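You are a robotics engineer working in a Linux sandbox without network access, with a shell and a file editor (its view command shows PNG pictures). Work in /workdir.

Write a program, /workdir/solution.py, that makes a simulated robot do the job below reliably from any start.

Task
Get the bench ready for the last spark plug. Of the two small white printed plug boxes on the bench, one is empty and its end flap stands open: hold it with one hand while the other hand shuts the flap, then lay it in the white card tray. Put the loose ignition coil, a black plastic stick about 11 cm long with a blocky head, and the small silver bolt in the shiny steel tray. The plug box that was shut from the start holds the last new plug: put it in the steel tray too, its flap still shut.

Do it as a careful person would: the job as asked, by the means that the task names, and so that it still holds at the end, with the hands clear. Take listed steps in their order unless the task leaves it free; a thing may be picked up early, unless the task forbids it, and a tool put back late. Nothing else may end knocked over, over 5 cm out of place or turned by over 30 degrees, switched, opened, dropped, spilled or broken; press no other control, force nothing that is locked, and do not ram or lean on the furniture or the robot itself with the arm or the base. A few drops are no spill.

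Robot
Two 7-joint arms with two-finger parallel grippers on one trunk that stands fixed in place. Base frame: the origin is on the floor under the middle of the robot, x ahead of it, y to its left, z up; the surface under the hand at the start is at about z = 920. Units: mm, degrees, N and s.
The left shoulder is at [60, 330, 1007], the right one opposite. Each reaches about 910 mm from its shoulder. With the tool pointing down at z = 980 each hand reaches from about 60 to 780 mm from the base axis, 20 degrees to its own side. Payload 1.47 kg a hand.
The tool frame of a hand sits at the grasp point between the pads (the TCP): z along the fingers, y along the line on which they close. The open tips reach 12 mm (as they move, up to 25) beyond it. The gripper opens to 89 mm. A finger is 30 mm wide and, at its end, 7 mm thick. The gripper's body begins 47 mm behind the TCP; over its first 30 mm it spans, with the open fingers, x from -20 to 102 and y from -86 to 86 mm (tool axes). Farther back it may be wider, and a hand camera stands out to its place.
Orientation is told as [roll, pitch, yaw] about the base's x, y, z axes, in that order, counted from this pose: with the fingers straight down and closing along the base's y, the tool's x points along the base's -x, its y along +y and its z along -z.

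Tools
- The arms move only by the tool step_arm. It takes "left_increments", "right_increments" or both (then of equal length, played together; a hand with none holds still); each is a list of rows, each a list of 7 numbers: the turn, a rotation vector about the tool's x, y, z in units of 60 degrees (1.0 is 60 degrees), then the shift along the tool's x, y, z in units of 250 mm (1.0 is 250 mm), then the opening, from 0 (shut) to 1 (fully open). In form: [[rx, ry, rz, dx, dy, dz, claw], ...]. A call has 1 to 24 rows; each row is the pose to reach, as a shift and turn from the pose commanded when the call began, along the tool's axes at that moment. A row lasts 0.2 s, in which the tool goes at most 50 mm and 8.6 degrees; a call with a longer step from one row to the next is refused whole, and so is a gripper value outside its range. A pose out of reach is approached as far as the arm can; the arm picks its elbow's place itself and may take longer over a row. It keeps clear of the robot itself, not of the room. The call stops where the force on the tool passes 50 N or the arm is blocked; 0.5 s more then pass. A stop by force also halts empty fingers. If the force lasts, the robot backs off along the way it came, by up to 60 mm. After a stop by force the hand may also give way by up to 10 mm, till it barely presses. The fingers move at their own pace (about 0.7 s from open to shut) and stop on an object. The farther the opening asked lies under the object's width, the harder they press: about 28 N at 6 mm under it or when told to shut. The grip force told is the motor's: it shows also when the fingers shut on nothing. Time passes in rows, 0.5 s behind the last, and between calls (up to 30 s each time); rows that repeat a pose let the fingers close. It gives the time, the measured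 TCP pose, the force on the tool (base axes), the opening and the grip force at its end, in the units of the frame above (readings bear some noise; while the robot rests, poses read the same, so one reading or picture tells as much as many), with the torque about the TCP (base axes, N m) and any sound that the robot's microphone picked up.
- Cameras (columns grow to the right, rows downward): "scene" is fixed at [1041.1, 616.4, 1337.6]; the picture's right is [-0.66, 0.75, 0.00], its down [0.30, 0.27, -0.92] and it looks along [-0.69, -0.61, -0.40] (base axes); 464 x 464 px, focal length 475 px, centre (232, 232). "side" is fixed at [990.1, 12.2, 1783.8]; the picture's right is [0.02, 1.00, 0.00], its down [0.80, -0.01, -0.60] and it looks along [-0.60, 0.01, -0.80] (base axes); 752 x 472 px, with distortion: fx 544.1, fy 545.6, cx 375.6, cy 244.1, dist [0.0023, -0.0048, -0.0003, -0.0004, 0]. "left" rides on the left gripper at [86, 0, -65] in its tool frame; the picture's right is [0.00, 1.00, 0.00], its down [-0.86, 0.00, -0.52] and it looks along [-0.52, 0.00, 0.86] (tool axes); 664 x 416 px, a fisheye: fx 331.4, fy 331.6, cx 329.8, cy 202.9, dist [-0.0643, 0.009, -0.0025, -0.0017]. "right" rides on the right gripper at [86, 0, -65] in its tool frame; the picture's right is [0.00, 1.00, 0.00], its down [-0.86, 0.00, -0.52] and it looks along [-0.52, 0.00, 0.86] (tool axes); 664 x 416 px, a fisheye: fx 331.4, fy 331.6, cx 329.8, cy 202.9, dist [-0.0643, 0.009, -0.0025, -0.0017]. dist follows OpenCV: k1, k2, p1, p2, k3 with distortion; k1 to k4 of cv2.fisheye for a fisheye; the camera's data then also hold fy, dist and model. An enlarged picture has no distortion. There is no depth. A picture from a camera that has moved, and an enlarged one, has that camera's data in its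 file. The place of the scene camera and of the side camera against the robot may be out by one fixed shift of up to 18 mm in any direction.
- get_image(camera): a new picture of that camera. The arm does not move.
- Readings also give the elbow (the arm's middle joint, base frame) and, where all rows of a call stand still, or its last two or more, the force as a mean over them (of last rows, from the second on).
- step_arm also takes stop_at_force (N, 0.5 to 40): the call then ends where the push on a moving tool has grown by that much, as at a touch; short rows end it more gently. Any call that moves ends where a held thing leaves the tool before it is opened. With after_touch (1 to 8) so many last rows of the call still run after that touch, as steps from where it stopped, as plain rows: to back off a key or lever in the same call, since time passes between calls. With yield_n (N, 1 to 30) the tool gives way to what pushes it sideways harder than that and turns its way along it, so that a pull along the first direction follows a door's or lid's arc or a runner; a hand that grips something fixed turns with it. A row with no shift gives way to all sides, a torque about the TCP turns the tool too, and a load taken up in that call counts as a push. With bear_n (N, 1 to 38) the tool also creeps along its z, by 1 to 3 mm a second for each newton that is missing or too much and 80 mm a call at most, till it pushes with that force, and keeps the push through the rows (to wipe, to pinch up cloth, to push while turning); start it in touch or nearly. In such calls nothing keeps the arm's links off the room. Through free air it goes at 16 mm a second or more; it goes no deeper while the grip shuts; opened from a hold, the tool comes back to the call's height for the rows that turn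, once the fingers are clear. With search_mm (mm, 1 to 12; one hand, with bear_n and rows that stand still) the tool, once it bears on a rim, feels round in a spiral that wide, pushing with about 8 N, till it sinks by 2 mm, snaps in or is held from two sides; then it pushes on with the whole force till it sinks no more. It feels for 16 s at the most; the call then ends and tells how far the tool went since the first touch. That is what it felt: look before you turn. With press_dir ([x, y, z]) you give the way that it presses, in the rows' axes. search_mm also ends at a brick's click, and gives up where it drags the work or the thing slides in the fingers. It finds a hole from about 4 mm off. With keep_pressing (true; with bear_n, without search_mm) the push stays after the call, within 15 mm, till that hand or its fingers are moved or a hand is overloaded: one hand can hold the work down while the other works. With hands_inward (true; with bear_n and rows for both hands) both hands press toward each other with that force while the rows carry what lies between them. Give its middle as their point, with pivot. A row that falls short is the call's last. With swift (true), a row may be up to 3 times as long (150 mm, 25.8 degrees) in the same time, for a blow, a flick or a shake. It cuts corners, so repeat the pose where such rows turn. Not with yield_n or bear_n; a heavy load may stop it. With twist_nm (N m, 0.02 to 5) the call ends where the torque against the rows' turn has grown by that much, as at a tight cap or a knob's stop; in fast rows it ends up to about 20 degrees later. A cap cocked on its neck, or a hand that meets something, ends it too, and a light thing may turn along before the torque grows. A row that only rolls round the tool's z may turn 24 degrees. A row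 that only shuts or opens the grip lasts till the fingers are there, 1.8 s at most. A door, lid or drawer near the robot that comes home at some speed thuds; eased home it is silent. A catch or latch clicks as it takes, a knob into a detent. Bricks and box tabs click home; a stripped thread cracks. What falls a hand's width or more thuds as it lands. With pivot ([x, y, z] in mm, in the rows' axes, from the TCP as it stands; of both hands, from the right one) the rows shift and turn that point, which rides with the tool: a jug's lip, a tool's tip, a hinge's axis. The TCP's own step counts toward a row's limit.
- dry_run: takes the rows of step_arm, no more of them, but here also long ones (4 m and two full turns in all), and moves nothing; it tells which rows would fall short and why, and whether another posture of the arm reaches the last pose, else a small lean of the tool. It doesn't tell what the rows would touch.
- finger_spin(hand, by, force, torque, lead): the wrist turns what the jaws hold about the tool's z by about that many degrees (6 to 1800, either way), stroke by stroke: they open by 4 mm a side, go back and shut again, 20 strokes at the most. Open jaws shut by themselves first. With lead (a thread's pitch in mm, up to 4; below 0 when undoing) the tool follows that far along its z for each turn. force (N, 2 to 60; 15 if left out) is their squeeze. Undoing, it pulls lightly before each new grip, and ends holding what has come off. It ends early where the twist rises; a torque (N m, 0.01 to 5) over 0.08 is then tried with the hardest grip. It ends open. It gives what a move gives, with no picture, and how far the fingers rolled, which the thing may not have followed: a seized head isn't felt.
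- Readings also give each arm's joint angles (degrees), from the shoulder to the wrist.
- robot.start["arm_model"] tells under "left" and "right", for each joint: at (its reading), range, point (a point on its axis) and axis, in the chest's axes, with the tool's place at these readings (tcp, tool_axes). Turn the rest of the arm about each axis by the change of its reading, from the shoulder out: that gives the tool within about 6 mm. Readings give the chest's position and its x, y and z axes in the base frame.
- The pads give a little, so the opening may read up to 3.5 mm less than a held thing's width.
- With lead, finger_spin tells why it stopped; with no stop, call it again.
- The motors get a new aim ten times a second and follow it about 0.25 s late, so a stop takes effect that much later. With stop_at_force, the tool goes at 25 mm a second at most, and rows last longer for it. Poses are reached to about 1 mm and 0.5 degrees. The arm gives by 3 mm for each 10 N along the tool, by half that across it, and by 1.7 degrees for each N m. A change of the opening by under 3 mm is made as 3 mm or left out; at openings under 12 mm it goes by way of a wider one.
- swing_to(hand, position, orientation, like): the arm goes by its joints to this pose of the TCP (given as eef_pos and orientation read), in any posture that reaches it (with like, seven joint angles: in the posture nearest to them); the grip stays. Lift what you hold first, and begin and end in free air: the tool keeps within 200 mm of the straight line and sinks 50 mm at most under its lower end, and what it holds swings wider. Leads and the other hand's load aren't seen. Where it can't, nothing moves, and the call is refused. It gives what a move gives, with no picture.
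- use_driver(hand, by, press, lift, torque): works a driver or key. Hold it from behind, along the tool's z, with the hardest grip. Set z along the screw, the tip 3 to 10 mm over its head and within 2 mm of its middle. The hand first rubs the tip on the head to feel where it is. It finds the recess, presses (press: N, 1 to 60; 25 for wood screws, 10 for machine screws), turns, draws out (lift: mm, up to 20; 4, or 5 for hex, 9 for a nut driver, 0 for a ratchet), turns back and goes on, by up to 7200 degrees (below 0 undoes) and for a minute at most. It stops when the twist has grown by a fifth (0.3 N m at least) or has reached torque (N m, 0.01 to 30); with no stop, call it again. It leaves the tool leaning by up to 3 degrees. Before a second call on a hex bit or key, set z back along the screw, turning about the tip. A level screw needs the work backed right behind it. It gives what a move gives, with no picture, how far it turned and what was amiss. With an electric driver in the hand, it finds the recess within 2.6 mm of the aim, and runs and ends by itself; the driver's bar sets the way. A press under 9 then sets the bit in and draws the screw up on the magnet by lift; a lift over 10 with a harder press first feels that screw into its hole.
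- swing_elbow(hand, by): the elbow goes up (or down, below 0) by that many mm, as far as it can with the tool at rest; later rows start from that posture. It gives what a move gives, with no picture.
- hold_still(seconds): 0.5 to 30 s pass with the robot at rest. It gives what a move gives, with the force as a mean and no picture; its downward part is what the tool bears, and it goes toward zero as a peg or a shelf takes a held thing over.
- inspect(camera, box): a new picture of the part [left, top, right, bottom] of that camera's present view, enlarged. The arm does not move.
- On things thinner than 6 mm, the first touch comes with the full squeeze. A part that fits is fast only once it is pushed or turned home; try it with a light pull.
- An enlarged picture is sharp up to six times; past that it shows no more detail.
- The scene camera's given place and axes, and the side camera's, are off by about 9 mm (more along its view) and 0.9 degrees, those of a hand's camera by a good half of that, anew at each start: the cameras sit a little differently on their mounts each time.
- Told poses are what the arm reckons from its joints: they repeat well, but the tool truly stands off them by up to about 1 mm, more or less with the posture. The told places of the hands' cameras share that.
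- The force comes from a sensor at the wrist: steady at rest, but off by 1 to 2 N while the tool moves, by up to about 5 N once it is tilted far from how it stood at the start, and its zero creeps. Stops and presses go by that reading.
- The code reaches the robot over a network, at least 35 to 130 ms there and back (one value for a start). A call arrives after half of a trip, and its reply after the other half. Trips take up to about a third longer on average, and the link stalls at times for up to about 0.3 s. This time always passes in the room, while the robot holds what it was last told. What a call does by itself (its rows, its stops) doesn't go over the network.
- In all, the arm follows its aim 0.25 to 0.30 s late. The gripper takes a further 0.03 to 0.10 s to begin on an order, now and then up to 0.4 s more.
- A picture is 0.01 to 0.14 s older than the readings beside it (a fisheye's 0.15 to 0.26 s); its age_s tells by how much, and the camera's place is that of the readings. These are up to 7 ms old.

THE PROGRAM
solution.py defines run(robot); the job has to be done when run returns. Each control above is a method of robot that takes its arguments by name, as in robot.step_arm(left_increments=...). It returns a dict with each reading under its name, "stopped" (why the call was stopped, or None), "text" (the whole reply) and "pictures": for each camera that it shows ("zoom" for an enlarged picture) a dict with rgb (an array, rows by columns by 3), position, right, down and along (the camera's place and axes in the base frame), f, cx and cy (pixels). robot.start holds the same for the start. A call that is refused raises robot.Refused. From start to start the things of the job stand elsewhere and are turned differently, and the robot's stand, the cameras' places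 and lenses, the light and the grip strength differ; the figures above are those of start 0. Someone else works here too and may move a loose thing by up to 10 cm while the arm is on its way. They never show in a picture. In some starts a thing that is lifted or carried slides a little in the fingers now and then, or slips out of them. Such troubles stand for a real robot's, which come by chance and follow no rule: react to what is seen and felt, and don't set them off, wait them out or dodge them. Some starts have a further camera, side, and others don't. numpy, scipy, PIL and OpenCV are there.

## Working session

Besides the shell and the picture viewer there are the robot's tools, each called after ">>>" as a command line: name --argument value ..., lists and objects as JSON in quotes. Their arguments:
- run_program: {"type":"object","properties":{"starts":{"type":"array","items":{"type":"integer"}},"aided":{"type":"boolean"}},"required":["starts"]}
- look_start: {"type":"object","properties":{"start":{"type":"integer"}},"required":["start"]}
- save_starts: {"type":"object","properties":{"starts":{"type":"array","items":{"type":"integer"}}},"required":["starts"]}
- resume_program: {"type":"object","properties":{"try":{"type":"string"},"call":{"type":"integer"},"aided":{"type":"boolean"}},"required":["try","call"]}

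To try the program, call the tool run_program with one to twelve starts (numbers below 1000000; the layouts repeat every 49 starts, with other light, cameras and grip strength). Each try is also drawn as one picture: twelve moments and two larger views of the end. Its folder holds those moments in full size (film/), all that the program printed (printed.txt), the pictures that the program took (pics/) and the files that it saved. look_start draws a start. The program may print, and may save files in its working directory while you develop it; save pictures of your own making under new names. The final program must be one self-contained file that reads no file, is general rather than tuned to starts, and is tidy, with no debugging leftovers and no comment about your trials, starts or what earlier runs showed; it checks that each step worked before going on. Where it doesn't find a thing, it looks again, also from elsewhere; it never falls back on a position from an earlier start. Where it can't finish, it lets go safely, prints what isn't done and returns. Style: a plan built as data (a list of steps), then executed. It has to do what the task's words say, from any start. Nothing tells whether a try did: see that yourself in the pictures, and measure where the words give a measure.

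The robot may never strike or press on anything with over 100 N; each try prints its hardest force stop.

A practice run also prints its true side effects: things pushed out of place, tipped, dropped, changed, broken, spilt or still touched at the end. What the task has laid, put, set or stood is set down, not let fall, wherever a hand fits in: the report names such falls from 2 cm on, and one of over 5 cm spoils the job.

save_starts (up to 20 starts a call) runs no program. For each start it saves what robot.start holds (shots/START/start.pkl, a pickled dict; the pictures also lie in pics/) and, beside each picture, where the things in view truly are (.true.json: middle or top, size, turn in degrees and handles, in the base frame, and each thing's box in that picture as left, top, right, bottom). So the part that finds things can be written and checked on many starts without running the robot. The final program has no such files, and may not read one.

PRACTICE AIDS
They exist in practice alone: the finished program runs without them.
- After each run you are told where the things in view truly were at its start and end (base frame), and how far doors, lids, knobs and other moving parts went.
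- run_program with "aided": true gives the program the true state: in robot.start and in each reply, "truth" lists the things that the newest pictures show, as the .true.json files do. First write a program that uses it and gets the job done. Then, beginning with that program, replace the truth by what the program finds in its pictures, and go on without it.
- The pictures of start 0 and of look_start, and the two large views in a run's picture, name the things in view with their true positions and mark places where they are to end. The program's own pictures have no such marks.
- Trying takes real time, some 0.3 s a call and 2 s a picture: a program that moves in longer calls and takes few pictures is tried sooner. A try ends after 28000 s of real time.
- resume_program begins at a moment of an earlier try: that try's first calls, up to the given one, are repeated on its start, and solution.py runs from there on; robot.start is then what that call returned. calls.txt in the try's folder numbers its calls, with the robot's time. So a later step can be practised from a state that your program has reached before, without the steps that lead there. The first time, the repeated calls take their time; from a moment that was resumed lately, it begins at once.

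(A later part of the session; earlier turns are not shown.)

```bash
cd /workdir && cat src/30_find.py src/40_arm.py
```

```text
# ---------------------------------------------------------------- finding things

@dataclass
class Sighting:
    """A shape fitted to pictures, and how well each kind of evidence bears it out (0 to 1)."""
    shape: Shape
    pose: np.ndarray
    edges: float
    seen: float
    marks: float
    inner: float
    around: float

    @property
    def match(self):
        return self.edges + 0.25 * self.marks

    @property
    def merit(self):
        return self.match - 0.5 * (1 - self.inner) - self.shape.wary * self.around

    @property
    def in_view(self):
        return self.seen > (0.7 if self.shape.small else 0.25)

    @property
    def sure(self):
        return self.in_view and self.merit >= self.shape.least

    @property
    def fair(self):
        """Whether it would be sure but for what lies close by or hides part of it."""
        return self.seen > 0.3 and self.merit + 0.8 * self.shape.wary * self.around >= self.shape.least


def best_views(views, point, count=4):
    """The views that show the most detail at a point."""
    near = np.r_[[point], point + 25 * X[None], point - 25 * X[None], point + 25 * Y[None], point - 25 * Y[None]]
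    merit = [view.detail(point) * view.shows(near).mean() ** 2 for view in views]
    return [views[k] for k in np.argsort(merit)[::-1][:count] if merit[k] > 0.15 * max(merit)]


def edge_pairs(edges, eye, spread):
    """Points just to either side of the edges that can be seen from a place, with a weight for each pair."""
    place, along, first, second, radius = np.split(edges, [3, 6, 9, 12], axis=1)
    ray = unit(eye - place)
    across = unit(np.cross(along, ray))
    across *= np.where(((first + second) * across).sum(1, keepdims=True) < 0, -1, 1)
    facing = ((first * ray).sum(1) > 0.05).astype(int) + ((second * ray).sum(1) > 0.05)
    weight = np.where(second.any(1), np.choose(facing, (0, 1, 0.6)), 1)
    middle, shown = place + radius * across, weight > 0
    return (middle - spread * across)[shown], (middle + spread * across)[shown], weight[shown]


def tones_at(view, poses, points):
    """The tones at points of a thing for each of its possible poses, and whether the view shows them."""
    pixels = view.pixels(points @ poses[:, :3, :3].transpose(0, 2, 1) + poses[:, None, :3, 3])
    return sample(view.tone, pixels), sample(view.clear, pixels) > 0.99


def edge_evidence(edges, views, poses, spread):
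    """For each pose, how clearly the edges show; and the share of them that is in view."""
    total, shown, possible = np.zeros(len(poses)), np.zeros(len(poses)), 1e-9
    middle = poses[len(poses) // 2]
    for view in views:
        grain = np.linalg.norm(view.eye - middle[:3, 3]) / view.focal[0]
        inner, outer, weight = edge_pairs(edges, placed(inverse(middle), view.eye), max(spread, 1.3 * grain))
        (a, shows_a), (b, shows_b) = tones_at(view, poses, inner), tones_at(view, poses, outer)
        contrast = (((a - b) / EDGE_TONE) ** 2).sum(-1) ** 0.75
        weight = weight / grain
        total += (shows_a * shows_b * contrast / (1 + contrast)) @ weight
        shown += (shows_a * shows_b) @ weight
        possible += weight.sum()
    return total / np.maximum(shown, 0.35 * possible), shown / possible


def mark_evidence(shape, views, poses):
    """For each pose, how clearly the shape's print shows where it should."""
    if not shape.marks or not views:
        return np.zeros(len(poses))
    values = []
    for view in views:
        (ink, shows_ink), (blank, shows_blank) = (tones_at(view, poses, points) for points in shape.marks)
        values.append((np.tanh((ink[..., 0] - blank[..., 0]) / 0.35) * shows_ink * shows_blank).mean(1))
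    return np.mean(values, 0)


def colour_evidence(colour, views, pose, points):
    """The share of a thing's points that show a colour."""
    total, weight = 0.0, 1e-9
    for view in views:
        tone, shows = tones_at(view, pose[None], points)
        total += (colour(tone) * shows).sum() * view.detail(pose[:3, 3])
        weight += max(shows.sum(), 0.3 * len(points)) * view.detail(pose[:3, 3])
    return total / weight


def surround_evidence(shape, views, pose):
    """How much there is but wood beyond a shape's outline, at its ends or along its sides; the unseen counts a bit."""
    beside = [view.without(placed(pose, shape.body), 1.0) for view in views]
    shares = [colour_evidence(clutter, beside, pose, points)
              + 0.3 * (1 - np.any([view.shows(placed(pose, points)) for view in views], 0).mean())
              for points in shape.around]
    return np.sqrt(np.mean(np.square(shares)))


def run_on_evidence(shape, views, pose):
    """How clearly a shape's edges run on beyond one of its ends, as those of a shaft or a tray's wall do."""
    beyond = np.array([pose @ frame(side * shape.length * X) for side in (1, -1)])
    return edge_evidence(shape.edges, views, beyond, 1.2)[0].max() ** 2


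def variations(pose, freedoms, spans, counts):
    """Poses on a grid around one; freedoms 0 to 2 are shifts along its axes, 3 to 5 turns about them."""
    steps = np.zeros((int(np.prod(counts)), 6))
    steps[:, freedoms] = list(product(*(np.linspace(-s, s, n) if n > 1 else [0] for s, n in zip(spans, counts))))
    moves = np.tile(np.eye(4), (len(steps), 1, 1))
    moves[:, :3, :3], moves[:, :3, 3] = Rotation.from_rotvec(steps[:, 3:], degrees=True).as_matrix(), steps[:, :3]
    return pose @ moves


LEVEL_FREEDOMS, HELD_FREEDOMS = [0, 1, 5], [0, 2, 4]


def fit(shape, views, pose, spans=(8, 6, 8), freedoms=LEVEL_FREEDOMS, on_wood=True):
    """Moves a shape from a rough pose to where it fits the views best."""
    spans = np.array(spans, float)
    counts = 2 * np.clip(np.ceil(spans / (2, 2, 3)), 2, 7).astype(int) + 1
    for _ in range(4):
        poses = variations(pose, freedoms, spans, counts)
        steps = 2 * spans / (counts - 1)
        merit = edge_evidence(shape.edges, views, poses, steps[:2].max())[0]
        merit += 0.25 * mark_evidence(shape, views, poses) - 0.001 * np.linalg.norm(poses - pose, axis=(1, 2))
        pose = poses[np.argmax(merit)]
        spans, counts = steps * 0.9, np.array([5, 5, 5])
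    return judge(shape, views, pose, on_wood)


def judge(shape, views, pose, on_wood=True):
    edges, seen = edge_evidence(shape.edges, views, pose[None], 1.2)
    return Sighting(shape, pose, edges[0], seen[0], mark_evidence(shape, views, pose[None])[0],
                    colour_evidence(shape.colour, views, pose, shape.inner),
                    run_on_evidence(shape, views, pose) + (surround_evidence(shape, views, pose) if on_wood else 0))


def overview(views, sheet, z, colour):
    """All views merged on a level plane: a colour's share, and edges as vectors of twice their direction."""
    total = np.zeros((sheet.rows, sheet.columns, 3), np.float32)
    weights = np.full((sheet.rows, sheet.columns, 1), 1e-4, np.float32)
    for view in views:
        tone, valid = view.flat(sheet, z, blurred(view.tone, 0.8))
        dy, dx = np.gradient(tone / EDGE_TONE * (2.5 / sheet.cell), axis=(0, 1))
        xx, yy, xy = (dx * dx).sum(-1), (dy * dy).sum(-1), (dx * dy).sum(-1)
        weight = (valid * view.detail(sheet.points(z)) ** 2)[..., None].astype(np.float32)
        total += weight * np.dstack([colour(tone), (xx - yy) / (1 + xx + yy), 2 * xy / (1 + xx + yy)])
        weights += weight
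    return total / weights


def template(shape, yaw, cell):
    """What a shape that is turned by yaw looks like in an overview."""
    size = 2 * int((shape.reach + shape.margin) / cell + 2) + 1
    outline = shape.outline @ turn(Z, yaw)[:2, :2].T / cell + size // 2
    corners = np.round(16 * outline).astype(np.int32)
    body = cv2.fillPoly(np.zeros((size, size), np.uint8), [corners], 1, shift=4)
    ring = (cv2.distanceTransform(1 - body, cv2.DIST_L2, 3) * cell < shape.margin) & (body == 0)
    lines = np.zeros((size, size, 3), np.float32)
    for start, end in zip(corners, np.roll(corners, -1, 0)):
        double = 2 * np.radians(heading(end - start))
        cv2.line(lines, start.tolist(), end.tolist(), (1.0, -np.cos(double), -np.sin(double)), 1, shift=4)
    lines /= lines[..., 0].sum()
    lines[..., 0] = 0.7 * (body / body.sum() - ring / ring.sum())
    return lines


def likely_poses(shape, views, sheet, floor, count):
    """The rough poses at which an overview looks most like the shape, each with its score."""
    layers = cv2.split(overview(views, sheet, floor + shape.rest + shape.level, shape.colour))
    yaws = np.arange(0, 360 if shape.two_ended else 180, 15 if shape.small else 7.5)
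    best, best_yaw = np.full(layers[0].shape, -1, np.float32), np.zeros(layers[0].shape)
    for yaw in yaws:
        kernels = cv2.split(template(shape, yaw, sheet.cell))
        score = sum(cv2.filter2D(a, -1, b, borderType=cv2.BORDER_CONSTANT) for a, b in zip(layers, kernels))
        best_yaw[score > best] = yaw
        best = np.maximum(best, score)
    for _ in range(count):
        _, score, _, (column, row) = cv2.minMaxLoc(best)
        if score < 0.3:
            break
        pose = lying(*sheet.point(column, row, floor + shape.rest), best_yaw[row, column])
        yield score, pose
        outline = sheet.cells(placed(pose, np.c_[shape.outline, 0 * shape.outline[:, 0]])).astype(np.int32)
        cv2.fillPoly(best, [outline], -1)
        cv2.polylines(best, [outline], True, -1, int(8 / sheet.cell))


def search(shapes, views, sheet, count, allowed, floor=BENCH):
    """Sightings on a sheet of a thing that has one of these shapes, the best first."""
    first, on_wood, candidates, sightings = shapes[0], floor == BENCH, [], []
    for score, pose in likely_poses(first, views, sheet, floor, int(count * (300 / first.reach))):
        near = best_views(views, pose[:3, 3])
        if near and allowed(pose):
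            candidates.append((score - first.wary * judge(first, near, pose, on_wood).around, pose, near))
    turns, spans = (0, 180) if first.two_ended else (0,), (22, 5, 7) if first in BOXES else (8, 6, 8)
    for _, pose, near in sorted(candidates, key=lambda candidate: -candidate[0])[:count]:
        fits = [fit(shape, near, pose @ first.middle @ lying(0, 0, 0, yaw) @ inverse(shape.middle), spans,
                    on_wood=on_wood) for shape, yaw in product(shapes, turns)]
        sightings.append(max(fits, key=lambda sighting: sighting.merit))
    return sorted(sightings, key=lambda sighting: -sighting.merit)


def flap_evidence(shape, views, pose):
    """How clearly the flap of an open box shows."""
    views, pose = [view.without(placed(pose, SHUT_BOX.body), 0.5) for view in views], rolled(pose, shape.roll)
    return np.sqrt(edge_evidence(np.array(flap_edges(shape.flap)), views, pose[None], 1.5)[0][0]
                   * colour_evidence(plain, views, pose, flap_face(shape.flap)))


def mouth_evidence(view, pose):
    """How clearly a box's flap end shows as a hole, much darker than the card of its top."""
    end, top = block((50.5, 50.5), (-7, 7), (-7, 7)), block((10, 48), (-10, 10), (12.5, 12.5))
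    end, top = (tones_at(view, pose[None], points)[0][..., 1] for points in (end, top))
    return ramp(np.percentile(top, 75) - np.median(end), 0.8, 2.0)


def shine_evidence(views, pose):
    """How widely the lightness within a tray spreads: steel mirrors both the lamps and the dark of the room."""
    spreads = []
    for view in views:
        tone, shows = tones_at(view, pose[None], CARD_TRAY.inner)
        if shows.mean() > 0.2:
            spreads.append(np.ptp(np.percentile(tone[shows][:, 1], (5, 90))))
    return np.mean(spreads or 0.0)


def true_shape(sighting, views):
    """Tells apart things of much the same outline: the boxes by the flap, the trays by the shine."""
    views = best_views(views, sighting.pose[:3, 3])
    if sighting.shape in BOXES:
        return OPEN_BOX if flap_evidence(OPEN_BOX, views, sighting.pose) > 0.5 else SHUT_BOX
    if sighting.shape is STEEL_TRAY and shine_evidence(views, sighting.pose) < 0.62:
        return CARD_TRAY
    return sighting.shape


def bench_outline(views):
    """The outline of the wooden top, in cells of the work area."""
    wood = overview(views, WORK_AREA, BENCH, lambda tone: 1 - clutter(tone))[..., 0] > 0.5
    wood = cv2.morphologyEx(wood.astype(np.uint8), cv2.MORPH_OPEN, np.ones((11, 11), np.uint8))
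    patches = cv2.findContours(wood, cv2.RETR_EXTERNAL, cv2.CHAIN_APPROX_SIMPLE)[0]
    if not patches:
        raise Trouble("the bench's top is not to be seen")
    return cv2.convexHull(max(patches, key=cv2.contourArea))


SPECK_AREA = 70.0


@dataclass
class Room:
    """How far each cell of a sheet lies from the nearest thing in the way; negative within it."""
    sheet: Sheet
    distances: np.ndarray

    @classmethod
    def seen(cls, views, sheet):
        layers = overview(views, sheet, BENCH + 10, clutter)
        taken = ((layers[..., 0] > 0.5) | (np.linalg.norm(layers[..., 1:], axis=-1) > 0.15)).astype(np.uint8)
        taken = cv2.morphologyEx(taken, cv2.MORPH_CLOSE, np.ones((int(12 / sheet.cell) | 1,) * 2, np.uint8))
        taken = cv2.morphologyEx(taken, cv2.MORPH_OPEN, np.ones((3, 3), np.uint8))
        _, patches, sizes, _ = cv2.connectedComponentsWithStats(taken)
        taken *= sizes[patches, cv2.CC_STAT_AREA] * sheet.cell ** 2 > SPECK_AREA
        outside, inside = (np.minimum(cv2.distanceTransform(m, cv2.DIST_L2, 5), 99) for m in (1 - taken, taken))
        return cls(sheet, (outside - inside) * sheet.cell)

    def at(self, points):
        return sample(self.distances.astype(np.float32), self.sheet.cells(points))


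# ---------------------------------------------------------------- the arms

FULL_GAP = 89.0
CARRY_HEIGHT = BENCH + 45
LOOKOUT_HEIGHT = BENCH + 150
WRIST_BEHIND, WRIST_ASIDE, STRETCH = 247.0, 76.0, 638.0


def hovering(pose, gap, load=np.empty((0, 3)), way=None):
    """A pose, drawn back along the fingers or along a way till the hand and a load's points are at carrying height."""
    way = pose[:3, 2] if way is None else way
    lowest = placed(pose, np.r_[hand_points(gap), load])[:, 2].min()
    return shifted(pose, way * (CARRY_HEIGHT - lowest) / way[2])


def sagging(held, shape):
    """The points of a held thing in the tool frame, as low as it may come to hang if it slides in the fingers."""
    return placed(held, shape.body) + (0 if shape.small else 35) * Z


class Link:
    """The robot's controls, and the newest of each reading."""

    def __init__(self, robot):
        self.robot, self.readings, self.clicks = robot, robot.start, 0

    def call(self, control, **arguments):
        try:
            reply = getattr(self.robot, control)(**arguments)
        except self.robot.Refused as refusal:
            raise Trouble(f"the robot refused {control} ({refusal})") from None
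        self.readings = {**self.readings, **reply}
        self.clicks += "click" in str(reply.get("heard"))
        return reply


class Arm:
    """One arm: its geometry, its moves, its camera and what it holds."""

    def __init__(self, link, name):
        self.link, self.name, self.side = link, name, 1 if name == "left" else -1
        model = link.readings["arm_model"][name]
        chest = frame(link.readings["chest position"], np.array(link.readings["chest axes"]).T)
        self.zero = np.array(model["at"])
        self.limits = np.array(model["range"])
        self.points = placed(chest, model["point"])
        self.axes = unit(np.array(model["axis"]) @ chest[:3, :3].T)
        self.tool = chest @ frame(model["tcp"], Rotation.from_matrix(np.transpose(model["tool_axes"])).as_matrix())
        self.shoulder = self.points[0]
        self.rest = frame((330, 500 * self.side, BENCH + 300), facing(30 * self.side))
        self.mount_error = np.eye(4)
        self.asked = FULL_GAP
        self.load = self.held = self.released = None
        self.trusted, self.surprises, self.unreached = False, 0, []
        self.dazzled = self.view().is_dazzled()

    def read(self, name):
        return self.link.readings[f"{self.name}_{name}"]

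    @property
    def pose(self):
        axes = Rotation.from_euler("xyz", self.read("orientation"), degrees=True).as_matrix() @ facing(180)
        return frame(self.read("eef_pos"), axes)

    def outward(self, point):
        return unit((point - self.shoulder) * (1, 1, 0))

    def wrist(self, pose):
        outward, along = self.outward(pose[:3, 3]), pose[:3, 2]
        return pose[:3, 3] - WRIST_BEHIND * along - WRIST_ASIDE * unit(outward - along * (outward @ along))

    def overreach(self, pose):
        """By how much the wrist would be too far from the shoulder."""
        return np.linalg.norm(self.wrist(pose) - self.shoulder) - STRETCH

    def forward(self, joints):
        """The tool's pose at these joint angles, and a point and the axis of each joint."""
        moved, points, axes = np.eye(4), [], []
        for point, axis, angle in zip(self.points, self.axes, joints - self.zero):
            points.append(placed(moved, point))
            axes.append(moved[:3, :3] @ axis)
            spin = turn(axis, angle)
            moved = moved @ frame(point - spin @ point, spin)
        return moved @ self.tool, np.array(points), np.array(axes)

    def posture(self, pose):
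        """Joint angles well within their ranges that reach a pose with the elbow up, or None."""
        other_shoulder = self.shoulder * (1, -1, 1)
        if self.overreach(pose) > 0 or np.linalg.norm((self.wrist(pose) - other_shoulder)[:2]) < 230:
            return None
        joints = np.array([heading(self.outward(pose[:3, 3])) * self.axes[0, 2], 10, 0, 80, 0, 80, 0])
        now, _, axes = self.forward(joints)
        joints[6] = axes[6, 2] * (heading(pose[:3, 0]) - heading(now[:3, 0]))
        untwist = np.array([0, 0, 0.03, 0, 0.015, 0, 0]) ** 2
        for _ in range(40):
            now, points, axes = self.forward(joints)
            error = np.r_[pose[:3, 3] - now[:3, 3], 5 * rotvec(pose[:3, :3] @ now[:3, :3].T)]
            slopes = np.r_[np.radians(np.cross(axes, now[:3, 3] - points)).T, 5 * axes.T]
            damping = np.diag(untwist + 1e-3 + 5e-5 * min(error @ error, 1e4))
            step = np.linalg.solve(slopes.T @ slopes + damping, slopes.T @ error - untwist * joints)
            joints = joints + step * min(1, 20 / np.abs(step).max())
            if np.linalg.norm(error) < 0.3:
                break
        joints[6] = (joints[6] + 180) % 360 - 180
        within = (joints > self.limits[:, 0] + 12) & (joints < self.limits[:, 1] - 12)
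        return joints if np.linalg.norm(error) < 1 and within.all() and abs(joints[2]) < 40 else None

    def required_posture(self, pose):
        joints = self.posture(pose)
        if joints is None:
            raise Trouble(f"the {self.name} hand cannot reach {pose[:3, 3].round()}")
        return joints

    def strain(self, pose):
        """A cost that grows near the ends of the arm's reach and of the wrist's turn; endless where it fell short."""
        joints = self.posture(pose)
        if joints is None or any(difference(pose, goal) < 40 for goal in self.unreached):
            return np.inf
        return 6 * ramp(abs(joints[6]), 110, 165) + 2 * ramp(self.overreach(pose), -15, 0) + 0.005 * abs(joints[6])

    def lookout(self, point, axes, height=LOOKOUT_HEIGHT):
        """A pose that points at a place from a height, as near to these axes as the arm can take."""
        tangent = np.cross(self.outward(point), Z)
        for yaw, tilt in product((0, 15, -15, 45, -45, 180), range(0, 50, 5)):
            turned = turn(tangent, tilt) @ turn(Z, yaw) @ axes
            pose = frame(point + turned[:, 2] * (height - point[2]) / turned[2, 2], turned)
            if turned[2, 2] < -0.5 and self.strain(pose) < np.inf:
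                return pose
        raise Trouble(f"the {self.name} hand cannot look at {point.round()}")

    def load_points(self):
        """Points that stand for the load in the tool frame, with more room under one that is not held as thought."""
        return sagging(self.held, self.load.shape) + 20 * Z * (not self.trusted) if self.load else np.empty((0, 3))

    def load_body(self):
        return placed(self.pose @ self.held, self.load.shape.body)

    def above(self, pose, way=None):
        """Where the hand, as it is now, hovers over a pose."""
        return hovering(pose, self.load.width if self.load else round(self.asked), self.load_points(), way)

    def play(self, path, gaps=None, feel=None, **guard):
        """Moves through poses; with feel, only till the push on the tool grows by that much. Tells if it touched."""
        gaps = np.broadcast_to(self.asked if gaps is None else gaps, len(path))
        guard.update({"stop_at_force": feel} if feel else {})
        for first in range(0, len(path), 20):
            base = inverse(self.pose)
            rows = [np.r_[rotvec((base @ pose)[:3, :3]) / 60, (base @ pose)[:3, 3] / 250, gap / FULL_GAP].tolist()
                    for pose, gap in zip(path[first:first + 20], gaps[first:])]
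            stopped = self.link.call("step_arm", **{f"{self.name}_increments": rows}, **guard)["stopped"]
            self.asked = float(gaps[first + len(rows) - 1])
            self.check_load()
            if stopped and not feel:
                raise Trouble(f"the {self.name} arm stopped ({stopped})")
            if stopped:
                return True
        return False

    def glide(self, pose, gap=None, stride=40.0):
        self.play(line(self.pose, pose, stride), gap)
        self.check_arrival(pose)

    def set_gap(self, gap):
        if gap != self.asked:
            self.play([self.pose], gap)

    def carry(self, goal):
        """Goes to a pose no lower than the carrying height, turning the way round that the wrist allows."""
        if difference(self.pose, goal) < 25:
            return self.glide(goal)
        start, joints = self.pose, self.required_posture(goal)
        yaws = [heading(self.forward(on_way)[0][:3, 0]) for on_way in np.linspace(self.read("joint angles"), joints, 9)]
        yaw = np.diff(np.unwrap(yaws, period=360)).sum()
        unturned = frame(goal[:3, 3], turn(Z, -yaw) @ goal[:3, :3])
        length, angle = np.linalg.norm(goal[:3, 3] - start[:3, 3]), abs(yaw) + angle_between(start, unturned)
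        count = int(max(length / 30, angle / 7))
        outline, path = np.r_[hand_points(round(self.asked)), self.load_points()], [start]
        for share in np.arange(not self.load, count + 1) / (count + 1):
            pose = between(start, unturned, share)
            pose[:3, :3] = turn(Z, share * yaw) @ pose[:3, :3]
            pose[2, 3] += max(CARRY_HEIGHT - placed(pose, outline)[:, 2].min(), 0)
            pose[:3, 3] -= 1.1 * max(self.overreach(pose), 0) * self.outward(pose[:3, 3])
            path += line(path[-1], pose, 45)
        self.play(path[1:] + line(path[-1], goal, 45))
        self.check_arrival(goal)

    def rise(self):
        """Draws the hand back along its fingers, and up to where it can swing freely."""
        pose = self.pose
        if pose[2, 3] < LOOKOUT_HEIGHT - 15:
            hover = max(self.above(pose), pose, key=lambda p: p[2, 3])
            below = hover[:3, 3] + hover[:3, 2] * (BENCH + 12 - hover[2, 3]) / hover[2, 2]
            self.play(line(pose, hover, 20) + line(hover, self.lookout(below, hover[:3, :3])))

    def swing(self, goal):
        """Takes the empty hand through free air to a pose, and the arm into its best posture there."""
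        if difference(self.pose, goal) < 3:
            return
        self.rise()
        joints = self.required_posture(goal)
        angles = Rotation.from_matrix(goal[:3, :3] @ facing(180)).as_euler("xyz", degrees=True)
        try:
            self.link.call("swing_to", hand=self.name, position=goal[:3, 3].tolist(), orientation=angles.tolist(),
                           like=joints.tolist())
        except Trouble:
            self.carry(goal)
        self.check_arrival(goal)

    def park(self):
        self.swing(self.rest)

    def view(self):
        """The newest picture of this hand's camera."""
        return View(self.link.readings["pictures"][self.name], self.pose, self.read("finger_gap"), self.mount_error)

    def look(self):
        self.link.call("hold_still", seconds=0.5)
        self.link.call("get_image", camera=self.name)
        self.check_load()
        return self.view()

    def check_arrival(self, goal):
        if difference(self.pose, goal) > 12:
            self.unreached.append(goal)
            raise Trouble(f"the {self.name} hand fell short of {goal[:3, 3].round()}")

    def check_load(self):
        """Notices when the fingers have shut on nothing."""
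        if self.load and self.read("finger_gap") < self.asked + 1.5:
            self.let_go(dropped=True)
            raise Trouble(f"the {self.released.name} is not between the fingers")

    def let_go(self, dropped=False):
        """Notes that the load should now lie under where it was held."""
        thing = self.load
        thing.pose = levelled(self.pose @ self.held, BENCH + thing.shape.rest)
        thing.fell_at = thing.pose if dropped else None
        self.released, self.load, self.held = thing, None, None
```

```bash
cd /workdir && cat dev/sag.py; cat dev/build.sh; cat dev/L; ls; ls dev; ls -d */0[2]9* */028* 2>/dev/null | head
```

```text
import glob,re,sys,collections
tot=collections.Counter()
for f in sorted(glob.glob('runs/*/log.txt')):
    if int(f[5:8])<int(sys.argv[1]): continue
    L=open(f).read().split('\n'); along={}
    for i,l in enumerate(L):
        m=re.search(r'\] grasp (.*) (left|right) along (\S+) flip (\S+) lean (\S+) roll (\S+) skew (\S+)',l)
        if m: along[m[1]]=(m[3],m[5],m[6],m[7])
        m=re.search(r'\] set_down (.*) tool \(\S+?,\S+?,(\S+) ',l)
        if m:
            z=float(m[2]); tot[m[1],along.get(m[1],'?')[0]]+=1
            for k in L[i+1:i+6]:
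                if 'STOP' in k and 'force' in k:
                    zz=float(re.search(r'\[\S+, \S+, (\S+?)\] q',k)[1])
                    if zz-z>5: print(f[5:-8], l[:4], m[1], along.get(m[1]), 'high by %.0f'%(zz-z))
                    break
        m=re.search(r'\] held .*nominal \S+ \((\S+?),(\S+?),(\S+) h\S+ pitch(\S+).*\((\S+?),(\S+?),(\S+) h\S+ pitch(\S+) .*TAKEN',l)
        if m and (abs(float(m[3])-float(m[7]))>7 or abs(int(m[4])-int(m[8]))>5): print(f[5:-8], l[:4], 'held dz %.0f dy %.0f dpitch %d'%(float(m[7])-float(m[3]),float(m[6])-float(m[2]),int(m[8])-int(m[4])))
print(sorted(tot.items()))
#!/bin/bash
cd /workdir; cat src/*.py > solution.py; [ "$1" = final ] || cat dev/debug.py >> solution.py; [ -n "$2" ] && cat "$2" >> solution.py; python3 -m py_compile solution.py && wc -l solution.py
#!/bin/bash
# dev/L run from to [all]
f=$(ls -d /workdir/runs/$1)/log.txt
awk -v a=${2:-0} -v b=${3:-9999} '{s=$0; sub(/^\[ */,"",s); n=s+0; if (n>=a && n<=b) print}' $f | if [ -n "$4" ]; then cat; else grep -v '^\[[ 0-9.]*\]    '; fi | sed 's/ pitch-\?0 roll-\?0//g; s/\.0\([],]\)/\1/g' | cut -c1-230
__pycache__
dev
pics
runs
shots
solution.py
src
start0
L
base.py
beside.py
bolt.py
build.sh
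collect.py
data.py
debug.py
e1.py
e2.py
e3.py
ev.py
ev2.py
ev3.py
ev4.py
ev5.py
held.py
hinge.py
hold2.py
ident.py
inject.py
kin0.py
lab.py
mont.py
pack.py
plantest.py
rolled.py
rollrig.py
roomimg.py
sag.py
shine.py
still.py
sub.py
sum4.py
t1.py
tab.py
unused.py
vw.py
runs/028_start0
runs/028_start14
runs/028_start6
runs/028_start7
runs/029_start14
runs/029_start22
runs/029_start6
runs/029_start7
```

```bash
cd /workdir && python3 dev/sag.py 15 | tail -60; dev/L 029_start6 0 9999 | grep -n "full box" | head -30
```

```text
016_start103 [118 full box ('0', '20', '8', '0') high by 21
016_start108 [113 full box ('0', '30', '8', '0') high by 21
016_start109 [ 74 coil ('3', '0', '-16', '0') high by 6
016_start109 [112 full box ('0', '-10', '8', '0') high by 18
016_start109 [138 full box ('0', '0', '0', '0') high by 8
016_start111 [122 held dz 9 dy 13 dpitch 7
016_start111 [122 full box ('0', '30', '0', '0') high by 40
016_start111 [125 full box ('0', '30', '0', '0') high by 18
016_start111 [128 full box ('0', '30', '0', '0') high by 18
016_start111 [131 full box ('0', '30', '0', '0') high by 19
016_start111 [134 full box ('0', '30', '0', '0') high by 16
016_start114 [117 full box ('0', '30', '8', '0') high by 20
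017_start121 [ 47 held dz -4 dy -1 dpitch -6
017_start121 [354 full box ('0', '10', '0', '0') high by 45
017_start121 [357 full box ('0', '10', '0', '0') high by 45
017_start121 [360 full box ('0', '10', '0', '0') high by 45
017_start121 [363 full box ('0', '10', '0', '0') high by 45
018_start14 [151 coil ('3', '20', '24', '0') high by 10
018_start6 [153 coil ('3', '0', '0', '0') high by 6
018_start7 [111 coil ('3', '20', '-24', '0') high by 7
019_start123 [ 87 coil ('3', '-10', '-24', '0') high by 7
019_start124 [ 80 coil ('3', '0', '-8', '0') high by 6
019_start126 [153 full box ('0', '0', '0', '0') high by 23
019_start126 [363 full box ('0', '0', '0', '0') high by 28
019_start126 [365 full box ('0', '0', '0', '0') high by 5
019_start30 [ 57 empty box ('-28', '0', '0', '0') high by 8
021_start113 [124 full box ('0', '0', '0', '0') high by 32
021_start113 [126 full box ('0', '0', '0', '0') high by 29
021_start133 [ 83 coil ('3', '0', '0', '-40') high by 10
021_start134 [ 80 coil ('3', '0', '-16', '0') high by 6
021_start136 [ 81 coil ('3', '0', '-16', '0') high by 5
021_start138 [ 82 coil ('10', '0', '-16', '0') high by 5
022_start140 [135 full box ('0', '30', '8', '0') high by 18
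022_start140 [137 full box ('0', '30', '8', '0') high by 12
022_start142 [101 coil ('3', '0', '-16', '0') high by 5
022_start142 [123 bolt ('-4', '0', '0', '0') high by 14
022_start144 [179 full box ('0', '0', '0', '0') high by 5
022_start147 [ 47 held dz -5 dy 2 dpitch -7
022_start148 [132 full box ('0', '0', '8', '0') high by 8
022_start150 [123 full box ('0', '20', '0', '0') high by 9
024_start156 [ 48 held dz -8 dy 0 dpitch -9
024_start156 [ 81 coil ('3', '0', '-8', '0') high by 8
024_start158 [ 80 coil ('3', '0', '-16', '0') high by 6
024_start158 [124 full box ('-10', '30', '16', '0') high by 8
024_start163 [138 full box ('0', '30', '8', '0') high by 5
025_start166 [ 62 held dz -5 dy -0 dpitch -6
025_start166 [110 coil ('3', '0', '-16', '0') high by 5
025_start166 [131 bolt ('-4', '0', '0', '0') high by 13
025_start169 [167 full box ('0', '20', '-24', '0') high by 6
028_start14 [358 full box ('0', '30', '0', '0') high by 6
029_start22 [121 coil ('3', '0', '-16', '0') high by 6
029_start6 [236 full box ('-30', '0', '8', '0') high by 76
029_start6 [239 full box ('-30', '0', '8', '0') high by 76
029_start6 [242 full box ('-30', '0', '8', '0') high by 75
029_start6 [245 full box ('-30', '0', '8', '0') high by 74
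[(('bolt', '-4'), 86), (('bolt', '2'), 5), (('coil', '10'), 1), (('coil', '16'), 1), (('coil', '28'), 2), (('coil', '3'), 93), (('empty box', '-20'), 3), (('empty box', '-28'), 91), (('empty box', '-35'), 8), (('empty box', '-8'), 8), (('empty box', '20'), 4), (('empty box', '5'), 7), (('full box', '-10'), 3), (('full box', '-20'), 2), (('full box', '-30'), 9), (('full box', '0'), 112), (('full box', '10'), 2), (('full box', '20'), 1)]
10:[ 32  48.5] identify full box M0.79* e0.72 m0.57 in0.96 ar0.13 seen1.00 (648.9,-100.9,932.5 h-90)  [[0.79, 0.38, 0.06, 0.04, -0.11]] 6.7s
102:[205 371.4] ===== put the full box in the steel tray
103:[205 371.4] grasp full box left along -10 flip 0 lean 20 roll 0 skew 0 open 41 crowd 0.0 onward 0.1 0.8s
104:[208 378.4] spot full box M0.99* e0.86 m0.90 in0.94 ar0.17 seen1.00 (648.9,-101.1,932.5 h-90)  [[0.99, 0.07, -0.12]]  0.6s
105:[208 378.4] grasp full box left along -30 flip 0 lean 20 roll 16 skew 0 open 41 crowd 2.3 onward 2.3 2.9s
106:[212 385.8] spot full box M0.95* e0.83 m0.83 in0.92 ar0.12 seen1.00 (648.5,-101.1,932.5 h-90)  [[0.95, 0, -0.11]]  0.6s
107:[216 393.2] PRINT Trying to put the full box in the steel tray: the full box is not between the fingers.
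108:[216 393.2] ===== put the full box in the steel tray
109:[220 397] spot full box M0.91* e0.80 m0.79 in0.93 ar0.11 seen1.00 (646.3,-92.5,932.5 h-90)  [[0.91, -0.03, -0.38]]  0.6s
110:[220 397] grasp full box left along -30 flip 0 lean 0 roll 8 skew 0 open 41 crowd 0.0 onward 0.2 1.3s
111:[223 401.8] spot full box M0.94* e0.81 m0.90 in0.91 ar0.12 seen1.00 (646.6,-93,932.5 h-90)  [[0.94, 0.26, -0.12]]  0.6s
112:[223 401.8] grasp full box left along -30 flip 0 lean 0 roll 8 skew 0 open 41 crowd 0.0 onward 0.2 1.2s
113:[226 407] spot full box M0.99* e0.90 m0.90 in0.86 ar0.15 seen1.00 (646.5,-92.7,932.5 h-90)  [[0.99, 0.43, -0.05]]  0.6s
115:[233 420.6] PRINT Trying to put the full box in the steel tray: the steel tray is no longer where it was.
116:[233 420.6] ===== put the full box in the steel tray
118:[236 423.8] PRINT Trying to put the full box in the steel tray: the steel tray is no longer where it was.
119:[236 423.8] ===== put the full box in the steel tray
120:[236 423.8] ASIDE full box
121:[236 423.8] set_down full box tool (375,333.3,949.5 h0) thing (405,333.3,932.5 h0)
122:[239 430.3] set_down full box tool (316.7,273.8,949.5 h0) thing (346.7,273.8,932.5 h0)
123:[242 435.9] set_down full box tool (281.7,190.5,949.5 h0) thing (311.7,190.5,932.5 h0)
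124:[245 441.7] set_down full box tool (282,190.4,949.7 h0) thing (312.1,190.5,932.8 h0)
125:[252 449.9] spot full box M0.87* e0.81 m0.38 in0.98 ar0.07 seen1.00 (291.9,183.2,932.5 h-1)  [[0.87, 0.09, -0.35]]  0.3s
126:[252 449.9] grasp full box left along 0 flip 0 lean 0 roll 0 skew 0 open 41 crowd 0.0 onward 0.0 0.1s
127:[254 451.6] spot full box M0.87* e0.81 m0.38 in0.98 ar0.07 seen1.00 (291.9,183.2,932.5 h-1)  [[0.86, 0.13, -0.35]]  0.3s
128:[254 451.6] grasp full box left along 0 flip 0 lean 0 roll 0 skew 0 open 41 crowd 0.0 onward 0.0 0.1s
129:[257 454.5] spot full box M0.95* e0.87 m0.76 in0.91 ar0.18 seen1.00 (292.6,183.3,932.5 h-1)  [[0.95, 0.04, -0.12]]  0.3s
131:[264 465.6] set_down full box tool (390.1,471.7,950.4 h19) thing (390.1,471.7,936.0 h19)
132:[272 479.7] spot steel tray M0.77* e0.86 m0.00 in0.99 ar0.43 seen1.00 (413,457,920.0 h19)  [[0.77]] ['coil', 'bolt', 'full box'] 0.2s
133:[272 479.7] spot full box M0.35  e0.46 m-0.25 in0.95 ar0.05 seen1.00 (391.8,471.6,936.0 h19)  [[-0.18]]  0.2s
```

```bash
cd /workdir && cat dev/plantest.py; cat dev/base.py | head -60; grep -h "grasp full box" runs/02[2-6]*/log.txt | awk '{for(i=1;i<=NF;i++) if($i=="along") print $(i+1)}' | sort | uniq -c; grep -l "grasp full box.*along -\?[23]0" runs/02[1-9]*/log.txt
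```

```text
exec(open('/workdir/dev/ev.py').read().split("if __name__")[0])
class FakeRobot:
    Refused=RuntimeError
    def __init__(s,st): s.start=st
def room_truth(job,T,sheet,skip):
    m=np.zeros((sheet.rows,sheet.columns),np.uint8)
    for n,t in T.items():
        if n in NAMES or 'flap' in n or not('size' in t or 'corners' in t): continue
        if 'corners' in t: P=np.array(t['corners'])
        else:
            sz=sorted(t['size'])[::-1]; P=placed(lying(*t['centre'],t['yaw']),[(a*sz[0]/2,b*sz[1]/2,0) for a,b in((1,1),(1,-1),(-1,-1),(-1,1))])
        cv2.fillPoly(m,[sheet.cells(P).astype(np.int32)],1)
    for t in job.bench.things.values():
        if t is not skip: cv2.fillPoly(m,[sheet.cells(placed(t.pose,np.c_[t.shape.outline,t.shape.outline[:,0]*0])).astype(np.int32)],1)
    m[:,:max(0,int((job.bench.things['bolt'].x0-105-sheet.x)/sheet.cell))]=1
    o,i=(np.minimum(cv2.distanceTransform(x,cv2.DIST_L2,5),99) for x in(1-m,m)); return Room(sheet,(o-i)*sheet.cell)
TN={'empty box':'number 1 plug box','full box':'number 3 plug box','coil':'ignition coil','bolt':'coil bolt','card tray':'white card tray','steel tray':'steel parts tray'}
for s in map(int,sys.argv[1:]):
    st=pickle.load(open(f'/workdir/shots/{s}/start.pkl','rb')); job=Job(FakeRobot(st)); T=start_truth(s)
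    for n,t in job.bench.things.items():
        t.shape=t.shapes[-1]; t.pose=tpose(T,TN[n]); t.pose[2,3]=BENCH+t.shape.rest
    job.bench.things['bolt'].x0=job.bench.things['bolt'].pose[0,3]
    out=[f'{s:2d}']; t0=time.time()
    for n,tr in(('empty box','card tray'),('coil','steel tray'),('bolt','steel tray'),('full box','steel tray')):
        t,tray=job.bench.things[n],job.bench.things[tr]; o=n[:5]+':'
        for leg in range(4):
            site=Site.in_tray(t,tray)
            on=(lambda a,h: a.strain(flap_work_pose(a,h))+site.best(a,h)[0] if frees_flap(h) else np.inf) if n=='empty box' else (lambda a,h: site.best(a,h)[0])
            room=room_truth(job,T,Sheet.around(t.pose[:3,3],150,1.5),t)
            try: g=best_grasp(job.arms,t,room,on)
            except Trouble as e: o+=' FAIL'; break
            h=g.held(); c=on(g.arm,h)
            o+=f" {g.arm.name[0]}{g.along}"+''.join(f'{k}{v}' for k,v in(('L',g.lean),('R',g.roll),('S',g.skew),('p',16-g.play),('!',round(g.crowding(room)))) if v)+f'({c:.0f})'
            if c<t.detour+3:
                t.pose=site.best(g.arm,h)[1]@h; tray.contents.append(t)
                if s%6==0: o+=str(placed(inverse(tray.pose),t.pose[:3,3])[:2].round())
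                break
            c,p=Site.on_bench(t,room_truth(job,T,WORK_AREA,t),g.arm,job.nearest_arm(t if n=="empty box" else tray),[]).best(g.arm,h)
            if p is None: o+=' NOSPOT'; break
            t.pose=p@h; t.detour*=3; o+=f' >{c:.0f}>'
        out.append(o.ljust(34 if 'box' in n else 18))
    print(*out,f'{time.time()-t0:.0f}s',flush=True)
import numpy as np, cv2, time, pickle
from scipy.spatial.transform import Rotation as Rot
np.set_printoptions(precision=1,suppress=True,linewidth=200)
R0=np.diag([-1.,1,-1])
def rpy2R(o): return Rot.from_euler('xyz',o,degrees=True).as_matrix()@R0
def R2rpy(R): return Rot.from_matrix(R@R0).as_euler('xyz',degrees=True)
class B:
    def __init__(s,robot):
        s.r=robot; s.last=robot.start; s.open={'left':1.0,'right':1.0}
        s.truth={}
        s.upd(robot.start)
    def upd(s,r):
        if 'left_eef_pos' in r: s.last=r
        for t in r.get('truth',[]) if isinstance(r.get('truth'),list) else (r.get('truth') or {}).get('things',[]):
            s.truth[t['name']+(str(round(t['now'])>60) if 'flap' in t['name'] else '')]=t
        return r
    def pose(s,h): return np.array(s.last[h+'_eef_pos'],float),rpy2R(s.last[h+'_orientation'])
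    def rows(s,h,p,R,claw,step=40,turn=8):
        p0,Ra=s.pose(h); d=Ra.T@(np.array(p,float)-p0); rv=Rot.from_matrix(Ra.T@R).as_rotvec(degrees=True)
        n=max(1,int(np.ceil(max(np.linalg.norm(d)/step,np.linalg.norm(rv)/turn))))
        return [list(rv*k/n/60)+list(d*k/n/250)+[claw] for k in range(1,n+1)]
    def move(s,h,p,R=None,claw=None,step=40,turn=8,hold=0,**kw):
        if R is None: R=s.pose(h)[1]
        if claw is not None: s.open[h]=claw
        for _ in range(8):
            rows=s.rows(h,p,R,s.open[h],step,turn); rows+=[rows[-1]]*hold
            r=s.upd(s.r.step_arm(**{h+'_increments':[[float(x) for x in w] for w in rows[:24]]},**kw))
            if len(rows)<=24 or r['stopped']: break
        return r
def proj(c,P):
    P=np.atleast_2d(P)-c['position']; x=P@c['right']; y=P@c['down']; z=P@c['along']
    if c.get('model')=='fisheye':
        r=np.hypot(x,y); th=np.arctan2(r,z); k=c['dist']; td=th*(1+k[0]*th**2+k[1]*th**4+k[2]*th**6+k[3]*th**8); s=td/np.maximum(r,1e-9)
        return np.c_[c['cx']+c['f']*x*s,c['cy']+c.get('fy',c['f'])*y*s]
    return np.c_[c['cx']+c['f']*x/z,c['cy']+c.get('fy',c['f'])*y/z]
      3 -10
      2 -20
      4 -30
     77 0
runs/021_start113/log.txt
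runs/021_start132/log.txt
runs/021_start138/log.txt
runs/022_start140/log.txt
runs/022_start146/log.txt
runs/022_start151/log.txt
runs/027_start6/log.txt
runs/028_start6/log.txt
runs/029_start6/log.txt
```

```bash
cd /workdir && dev/L 029_start7 0 9999 | sed -n 10,110p | cut -c1-200
```

```text
[ 32  52.8] identify coil M0.79* e0.72 m0.49 in0.92 ar0.03 seen0.83 (697.9,388.4,932.0 h99)  [[0.79, 0.39, 0.24, 0.16, 0.14]] 5.1s
[ 32  52.8] identify bolt M0.67* e0.70 m0.00 in1.00 ar0.02 seen1.00 (305.5,203.1,924.5 h31)  [[0.67, 0.03, 0.02, -0.27, -0.27]] 2.7s
[ 32  52.8] ===== shut the flap of the empty box
[ 32  52.8] grasp empty box right along -28 flip 180 lean 0 roll 0 skew 0 open 41 crowd 0.0 onward 1.1 0.1s
[ 35  86.7] spot empty box M0.91* e0.74 m0.87 in0.92 ar0.02 seen1.00 (393,-237.1,932.5 h164)  [[0.91, 0.41, 0.04]]  0.6s
[ 35  86.7] grasp empty box right along -28 flip 180 lean 0 roll 0 skew 0 open 41 crowd 0.0 onward 1.1 0.1s
[ 38  90.2] spot empty box M0.88* e0.79 m0.64 in0.95 ar0.11 seen0.87 (392.8,-237,932.5 h164)  [[0.88, 0.61, 0.41]]  0.7s
[ 42  97.8] INJECT plan 1.5770796642038556
[ 52 122.8] ASIDE empty box
[ 52 122.8] set_down empty box tool (453,45.2,946.1 h60) thing (440,23.8,932.5 h60)
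[ 61 142.1] spot empty box M0.79* e0.76 m0.97 in0.73 ar0.19 seen0.82 (441,22.7,932.5 h-120)  [[0.79, 0.22, 0.09]]  0.6s
[ 61 142.1] INJECT roll 1 (441,22.7,932.5 h-120) left [1]
[ 61 142.1] PRINT Trying to shut the flap of the empty box: injected roll.
[ 61 142.1] ===== shut the flap of the empty box
[ 70 156.3] spot empty box M0.74* e0.67 m0.85 in0.77 ar0.09 seen0.88 (440.8,22.8,932.5 h-120)  [[0.74, 0.3, 0.28]]  1.4s
[ 70 156.3] flap 0.24 []
[ 70 156.3] flap 0.00 []
[ 70 156.3] flap 0.33 []
[ 70 156.3] flap 0.71 []
[ 70 156.3] flap 0.03 []
[ 70 156.3] flap 0.00 []
[ 70 156.3] flap 0.05 []
[ 70 156.3] flap 0.17 []
[ 70 156.3] HINGE 90 {} (440.6,22.8,932.5 h60)
[ 70 156.3] grasp empty box left along 5 flip 180 lean -10 roll 0 skew 0 open 41 crowd 0.0 onward 1.1 0.5s
[ 73 164.7] spot empty box M0.83* e0.73 m0.66 in0.92 ar0.07 seen1.00 (440.4,23.4,932.5 h60)  [[0.83, 0.07, -0.02]]  0.6s
[ 73 164.7] grasp empty box left along -8 flip 180 lean 0 roll 0 skew 0 open 41 crowd 0.0 onward 1.6 0.3s
[ 76 168.5] spot empty box M0.87* e0.77 m0.97 in0.75 ar0.05 seen1.00 (440.1,23.6,932.5 h60)  [[0.87, 0.08, -0.04]]  0.4s
[ 80 175.8] INJECT plan 2.9226120975829373
[ 90 197.6] ASIDE empty box
[ 90 197.6] set_down empty box tool (325.3,60.5,945.7 h150) thing (346.7,47.6,932.5 h150)
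[ 99 215.1] spot empty box M0.52* e0.57 m0.00 in1.00 ar0.13 seen1.00 (347.9,47.9,932.5 h150)  [[0.52, 0.05, -0.19]]  0.6s
[ 99 215.1] INJECT roll 1 (347.9,47.9,932.5 h150) left []
[ 99 215.1] PRINT Trying to shut the flap of the empty box: injected roll.
[ 99 215.1] ===== shut the flap of the empty box
[110 231.6] spot empty box M0.56* e0.57 m-0.00 in1.00 ar0.02 seen1.00 (347.4,47.5,932.5 h150)  [[0.56, 0.22, 0.01]]  1.4s
[110 231.6] flap 0.11 []
[110 231.6] flap 0.05 []
[110 231.6] flap 0.09 []
[110 231.6] flap 0.05 []
[110 231.6] flap 0.09 []
[110 231.6] flap 0.02 []
[110 231.6] flap 0.82 []
[110 231.6] flap 0.04 []
[110 231.6] HINGE 180 {} (347.7,47.5,932.5 h150)
[110 231.6] grasp empty box left along -28 flip 180 lean 0 roll 0 skew 0 open 41 crowd 0.0 onward 1.3 0.2s
[113 238.1] spot empty box M0.62* e0.72 m0.00 in0.82 ar0.01 seen1.00 (346.5,47.6,932.5 h150)  [[0.62, 0.31, -0.05]]  0.6s
[113 238.1] grasp empty box left along -28 flip 180 lean 0 roll 0 skew 0 open 41 crowd 0.0 onward 1.3 0.2s
[116 241.7] spot empty box M0.54* e0.63 m0.00 in0.83 ar0.01 seen1.00 (346,47.2,932.5 h-30)  [[0.54, 0.24, -0.08]]  0.6s
[116 241.7] PRINT Trying to shut the flap of the empty box: the empty box is no longer where it was.
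[116 241.7] ===== shut the flap of the empty box
[127 257.1] spot empty box M0.64* e0.71 m0.00 in0.87 ar0.01 seen1.00 (347.6,47.4,932.5 h150)  [[0.64, 0.19, 0]]  1.2s
[127 257.1] flap 0.11 []
[127 257.1] flap 0.04 []
[127 257.1] flap 0.08 []
[127 257.1] flap 0.05 []
[127 257.1] flap 0.10 []
[127 257.1] flap 0.02 []
[127 257.1] flap 0.82 []
[127 257.1] flap 0.04 []
[127 257.1] HINGE 180 {} (347.6,47.4,932.5 h150)
[127 257.1] grasp empty box left along -28 flip 180 lean 0 roll 0 skew 0 open 41 crowd 0.0 onward 1.3 0.2s
[130 263.4] spot empty box M0.60* e0.69 m0.00 in0.82 ar0.01 seen1.00 (346,47.7,932.5 h150)  [[0.6, 0.21, 0.01]]  0.7s
[130 263.4] grasp empty box left along -28 flip 180 lean 0 roll 0 skew 0 open 41 crowd 0.0 onward 1.3 0.2s
[133 267.1] spot empty box M0.54* e0.63 m0.00 in0.83 ar0.01 seen1.00 (346.2,47.3,932.5 h-30)  [[0.54, 0.25, -0.12]]  0.6s
[133 267.1] PRINT Trying to shut the flap of the empty box: the empty box is no longer where it was.
[133 267.1] ===== shut the flap of the empty box
[144 282.3] spot empty box M0.63* e0.71 m0.00 in0.86 ar0.01 seen1.00 (347.6,47.3,932.5 h150)  [[0.63, 0.21, 0]]  1.3s
[144 282.3] flap 0.11 []
[144 282.3] flap 0.04 []
[144 282.3] flap 0.09 []
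[144 282.3] flap 0.05 []
[144 282.3] flap 0.10 []
[144 282.3] flap 0.03 []
[144 282.3] flap 0.82 []
[144 282.3] flap 0.04 []
[144 282.3] HINGE 180 {} (347.6,47.3,932.5 h150)
[144 282.3] grasp empty box left along -28 flip 180 lean 0 roll 0 skew 0 open 41 crowd 0.0 onward 1.3 0.2s
[147 288.7] spot empty box M0.60* e0.70 m0.00 in0.82 ar0.01 seen1.00 (346.4,47.6,932.5 h150)  [[0.6, 0.31, -0.05]]  0.7s
[147 288.7] grasp empty box left along -28 flip 180 lean 0 roll 0 skew 0 open 41 crowd 0.0 onward 1.3 0.2s
[150 292.5] spot empty box M0.54* e0.63 m0.00 in0.82 ar0.01 seen1.00 (346.3,47.2,932.5 h-30)  [[0.54, 0.25, -0.06]]  0.6s
[150 292.5] PRINT Trying to shut the flap of the empty box: the empty box is no longer where it was.
[150 292.5] ===== shut the flap of the empty box
[161 307.6] spot empty box M0.64* e0.71 m0.00 in0.86 ar0.01 seen1.00 (347.6,47.5,932.5 h150)  [[0.64, 0.19, 0]]  1.1s
[161 307.6] flap 0.11 []
[161 307.6] flap 0.04 []
[161 307.6] flap 0.08 []
[161 307.6] flap 0.04 []
[161 307.6] flap 0.10 []
[161 307.6] flap 0.02 []
[161 307.6] flap 0.82 []
[161 307.6] flap 0.04 []
[161 307.6] HINGE 180 {} (347.6,47.5,932.5 h150)
[161 307.6] grasp empty box left along -28 flip 180 lean 0 roll 0 skew 0 open 41 crowd 0.0 onward 1.3 0.2s
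[164 313.7] spot empty box M0.61* e0.71 m0.00 in0.82 ar0.01 seen1.00 (346.3,47.6,932.5 h150)  [[0.61, 0.21, 0]]  0.5s
[164 313.7] grasp empty box left along -28 flip 180 lean 0 roll 0 skew 0 open 41 crowd 0.0 onward 1.3 0.2s
[167 317.2] spot empty box M0.54* e0.63 m0.00 in0.83 ar0.01 seen1.00 (346.1,47.5,932.5 h-30)  [[0.54, 0.26, -0.11]]  0.6s
[167 317.2] PRINT Trying to shut the flap of the empty box: the empty box is no longer where it was.
[167 317.2] ===== shut the flap of the empty box
[178 332.4] spot empty box M0.64* e0.72 m0.00 in0.87 ar0.01 seen1.00 (347.8,47.3,932.5 h150)  [[0.64, 0.21, 0]]  0.7s
[178 332.4] flap 0.11 []
```

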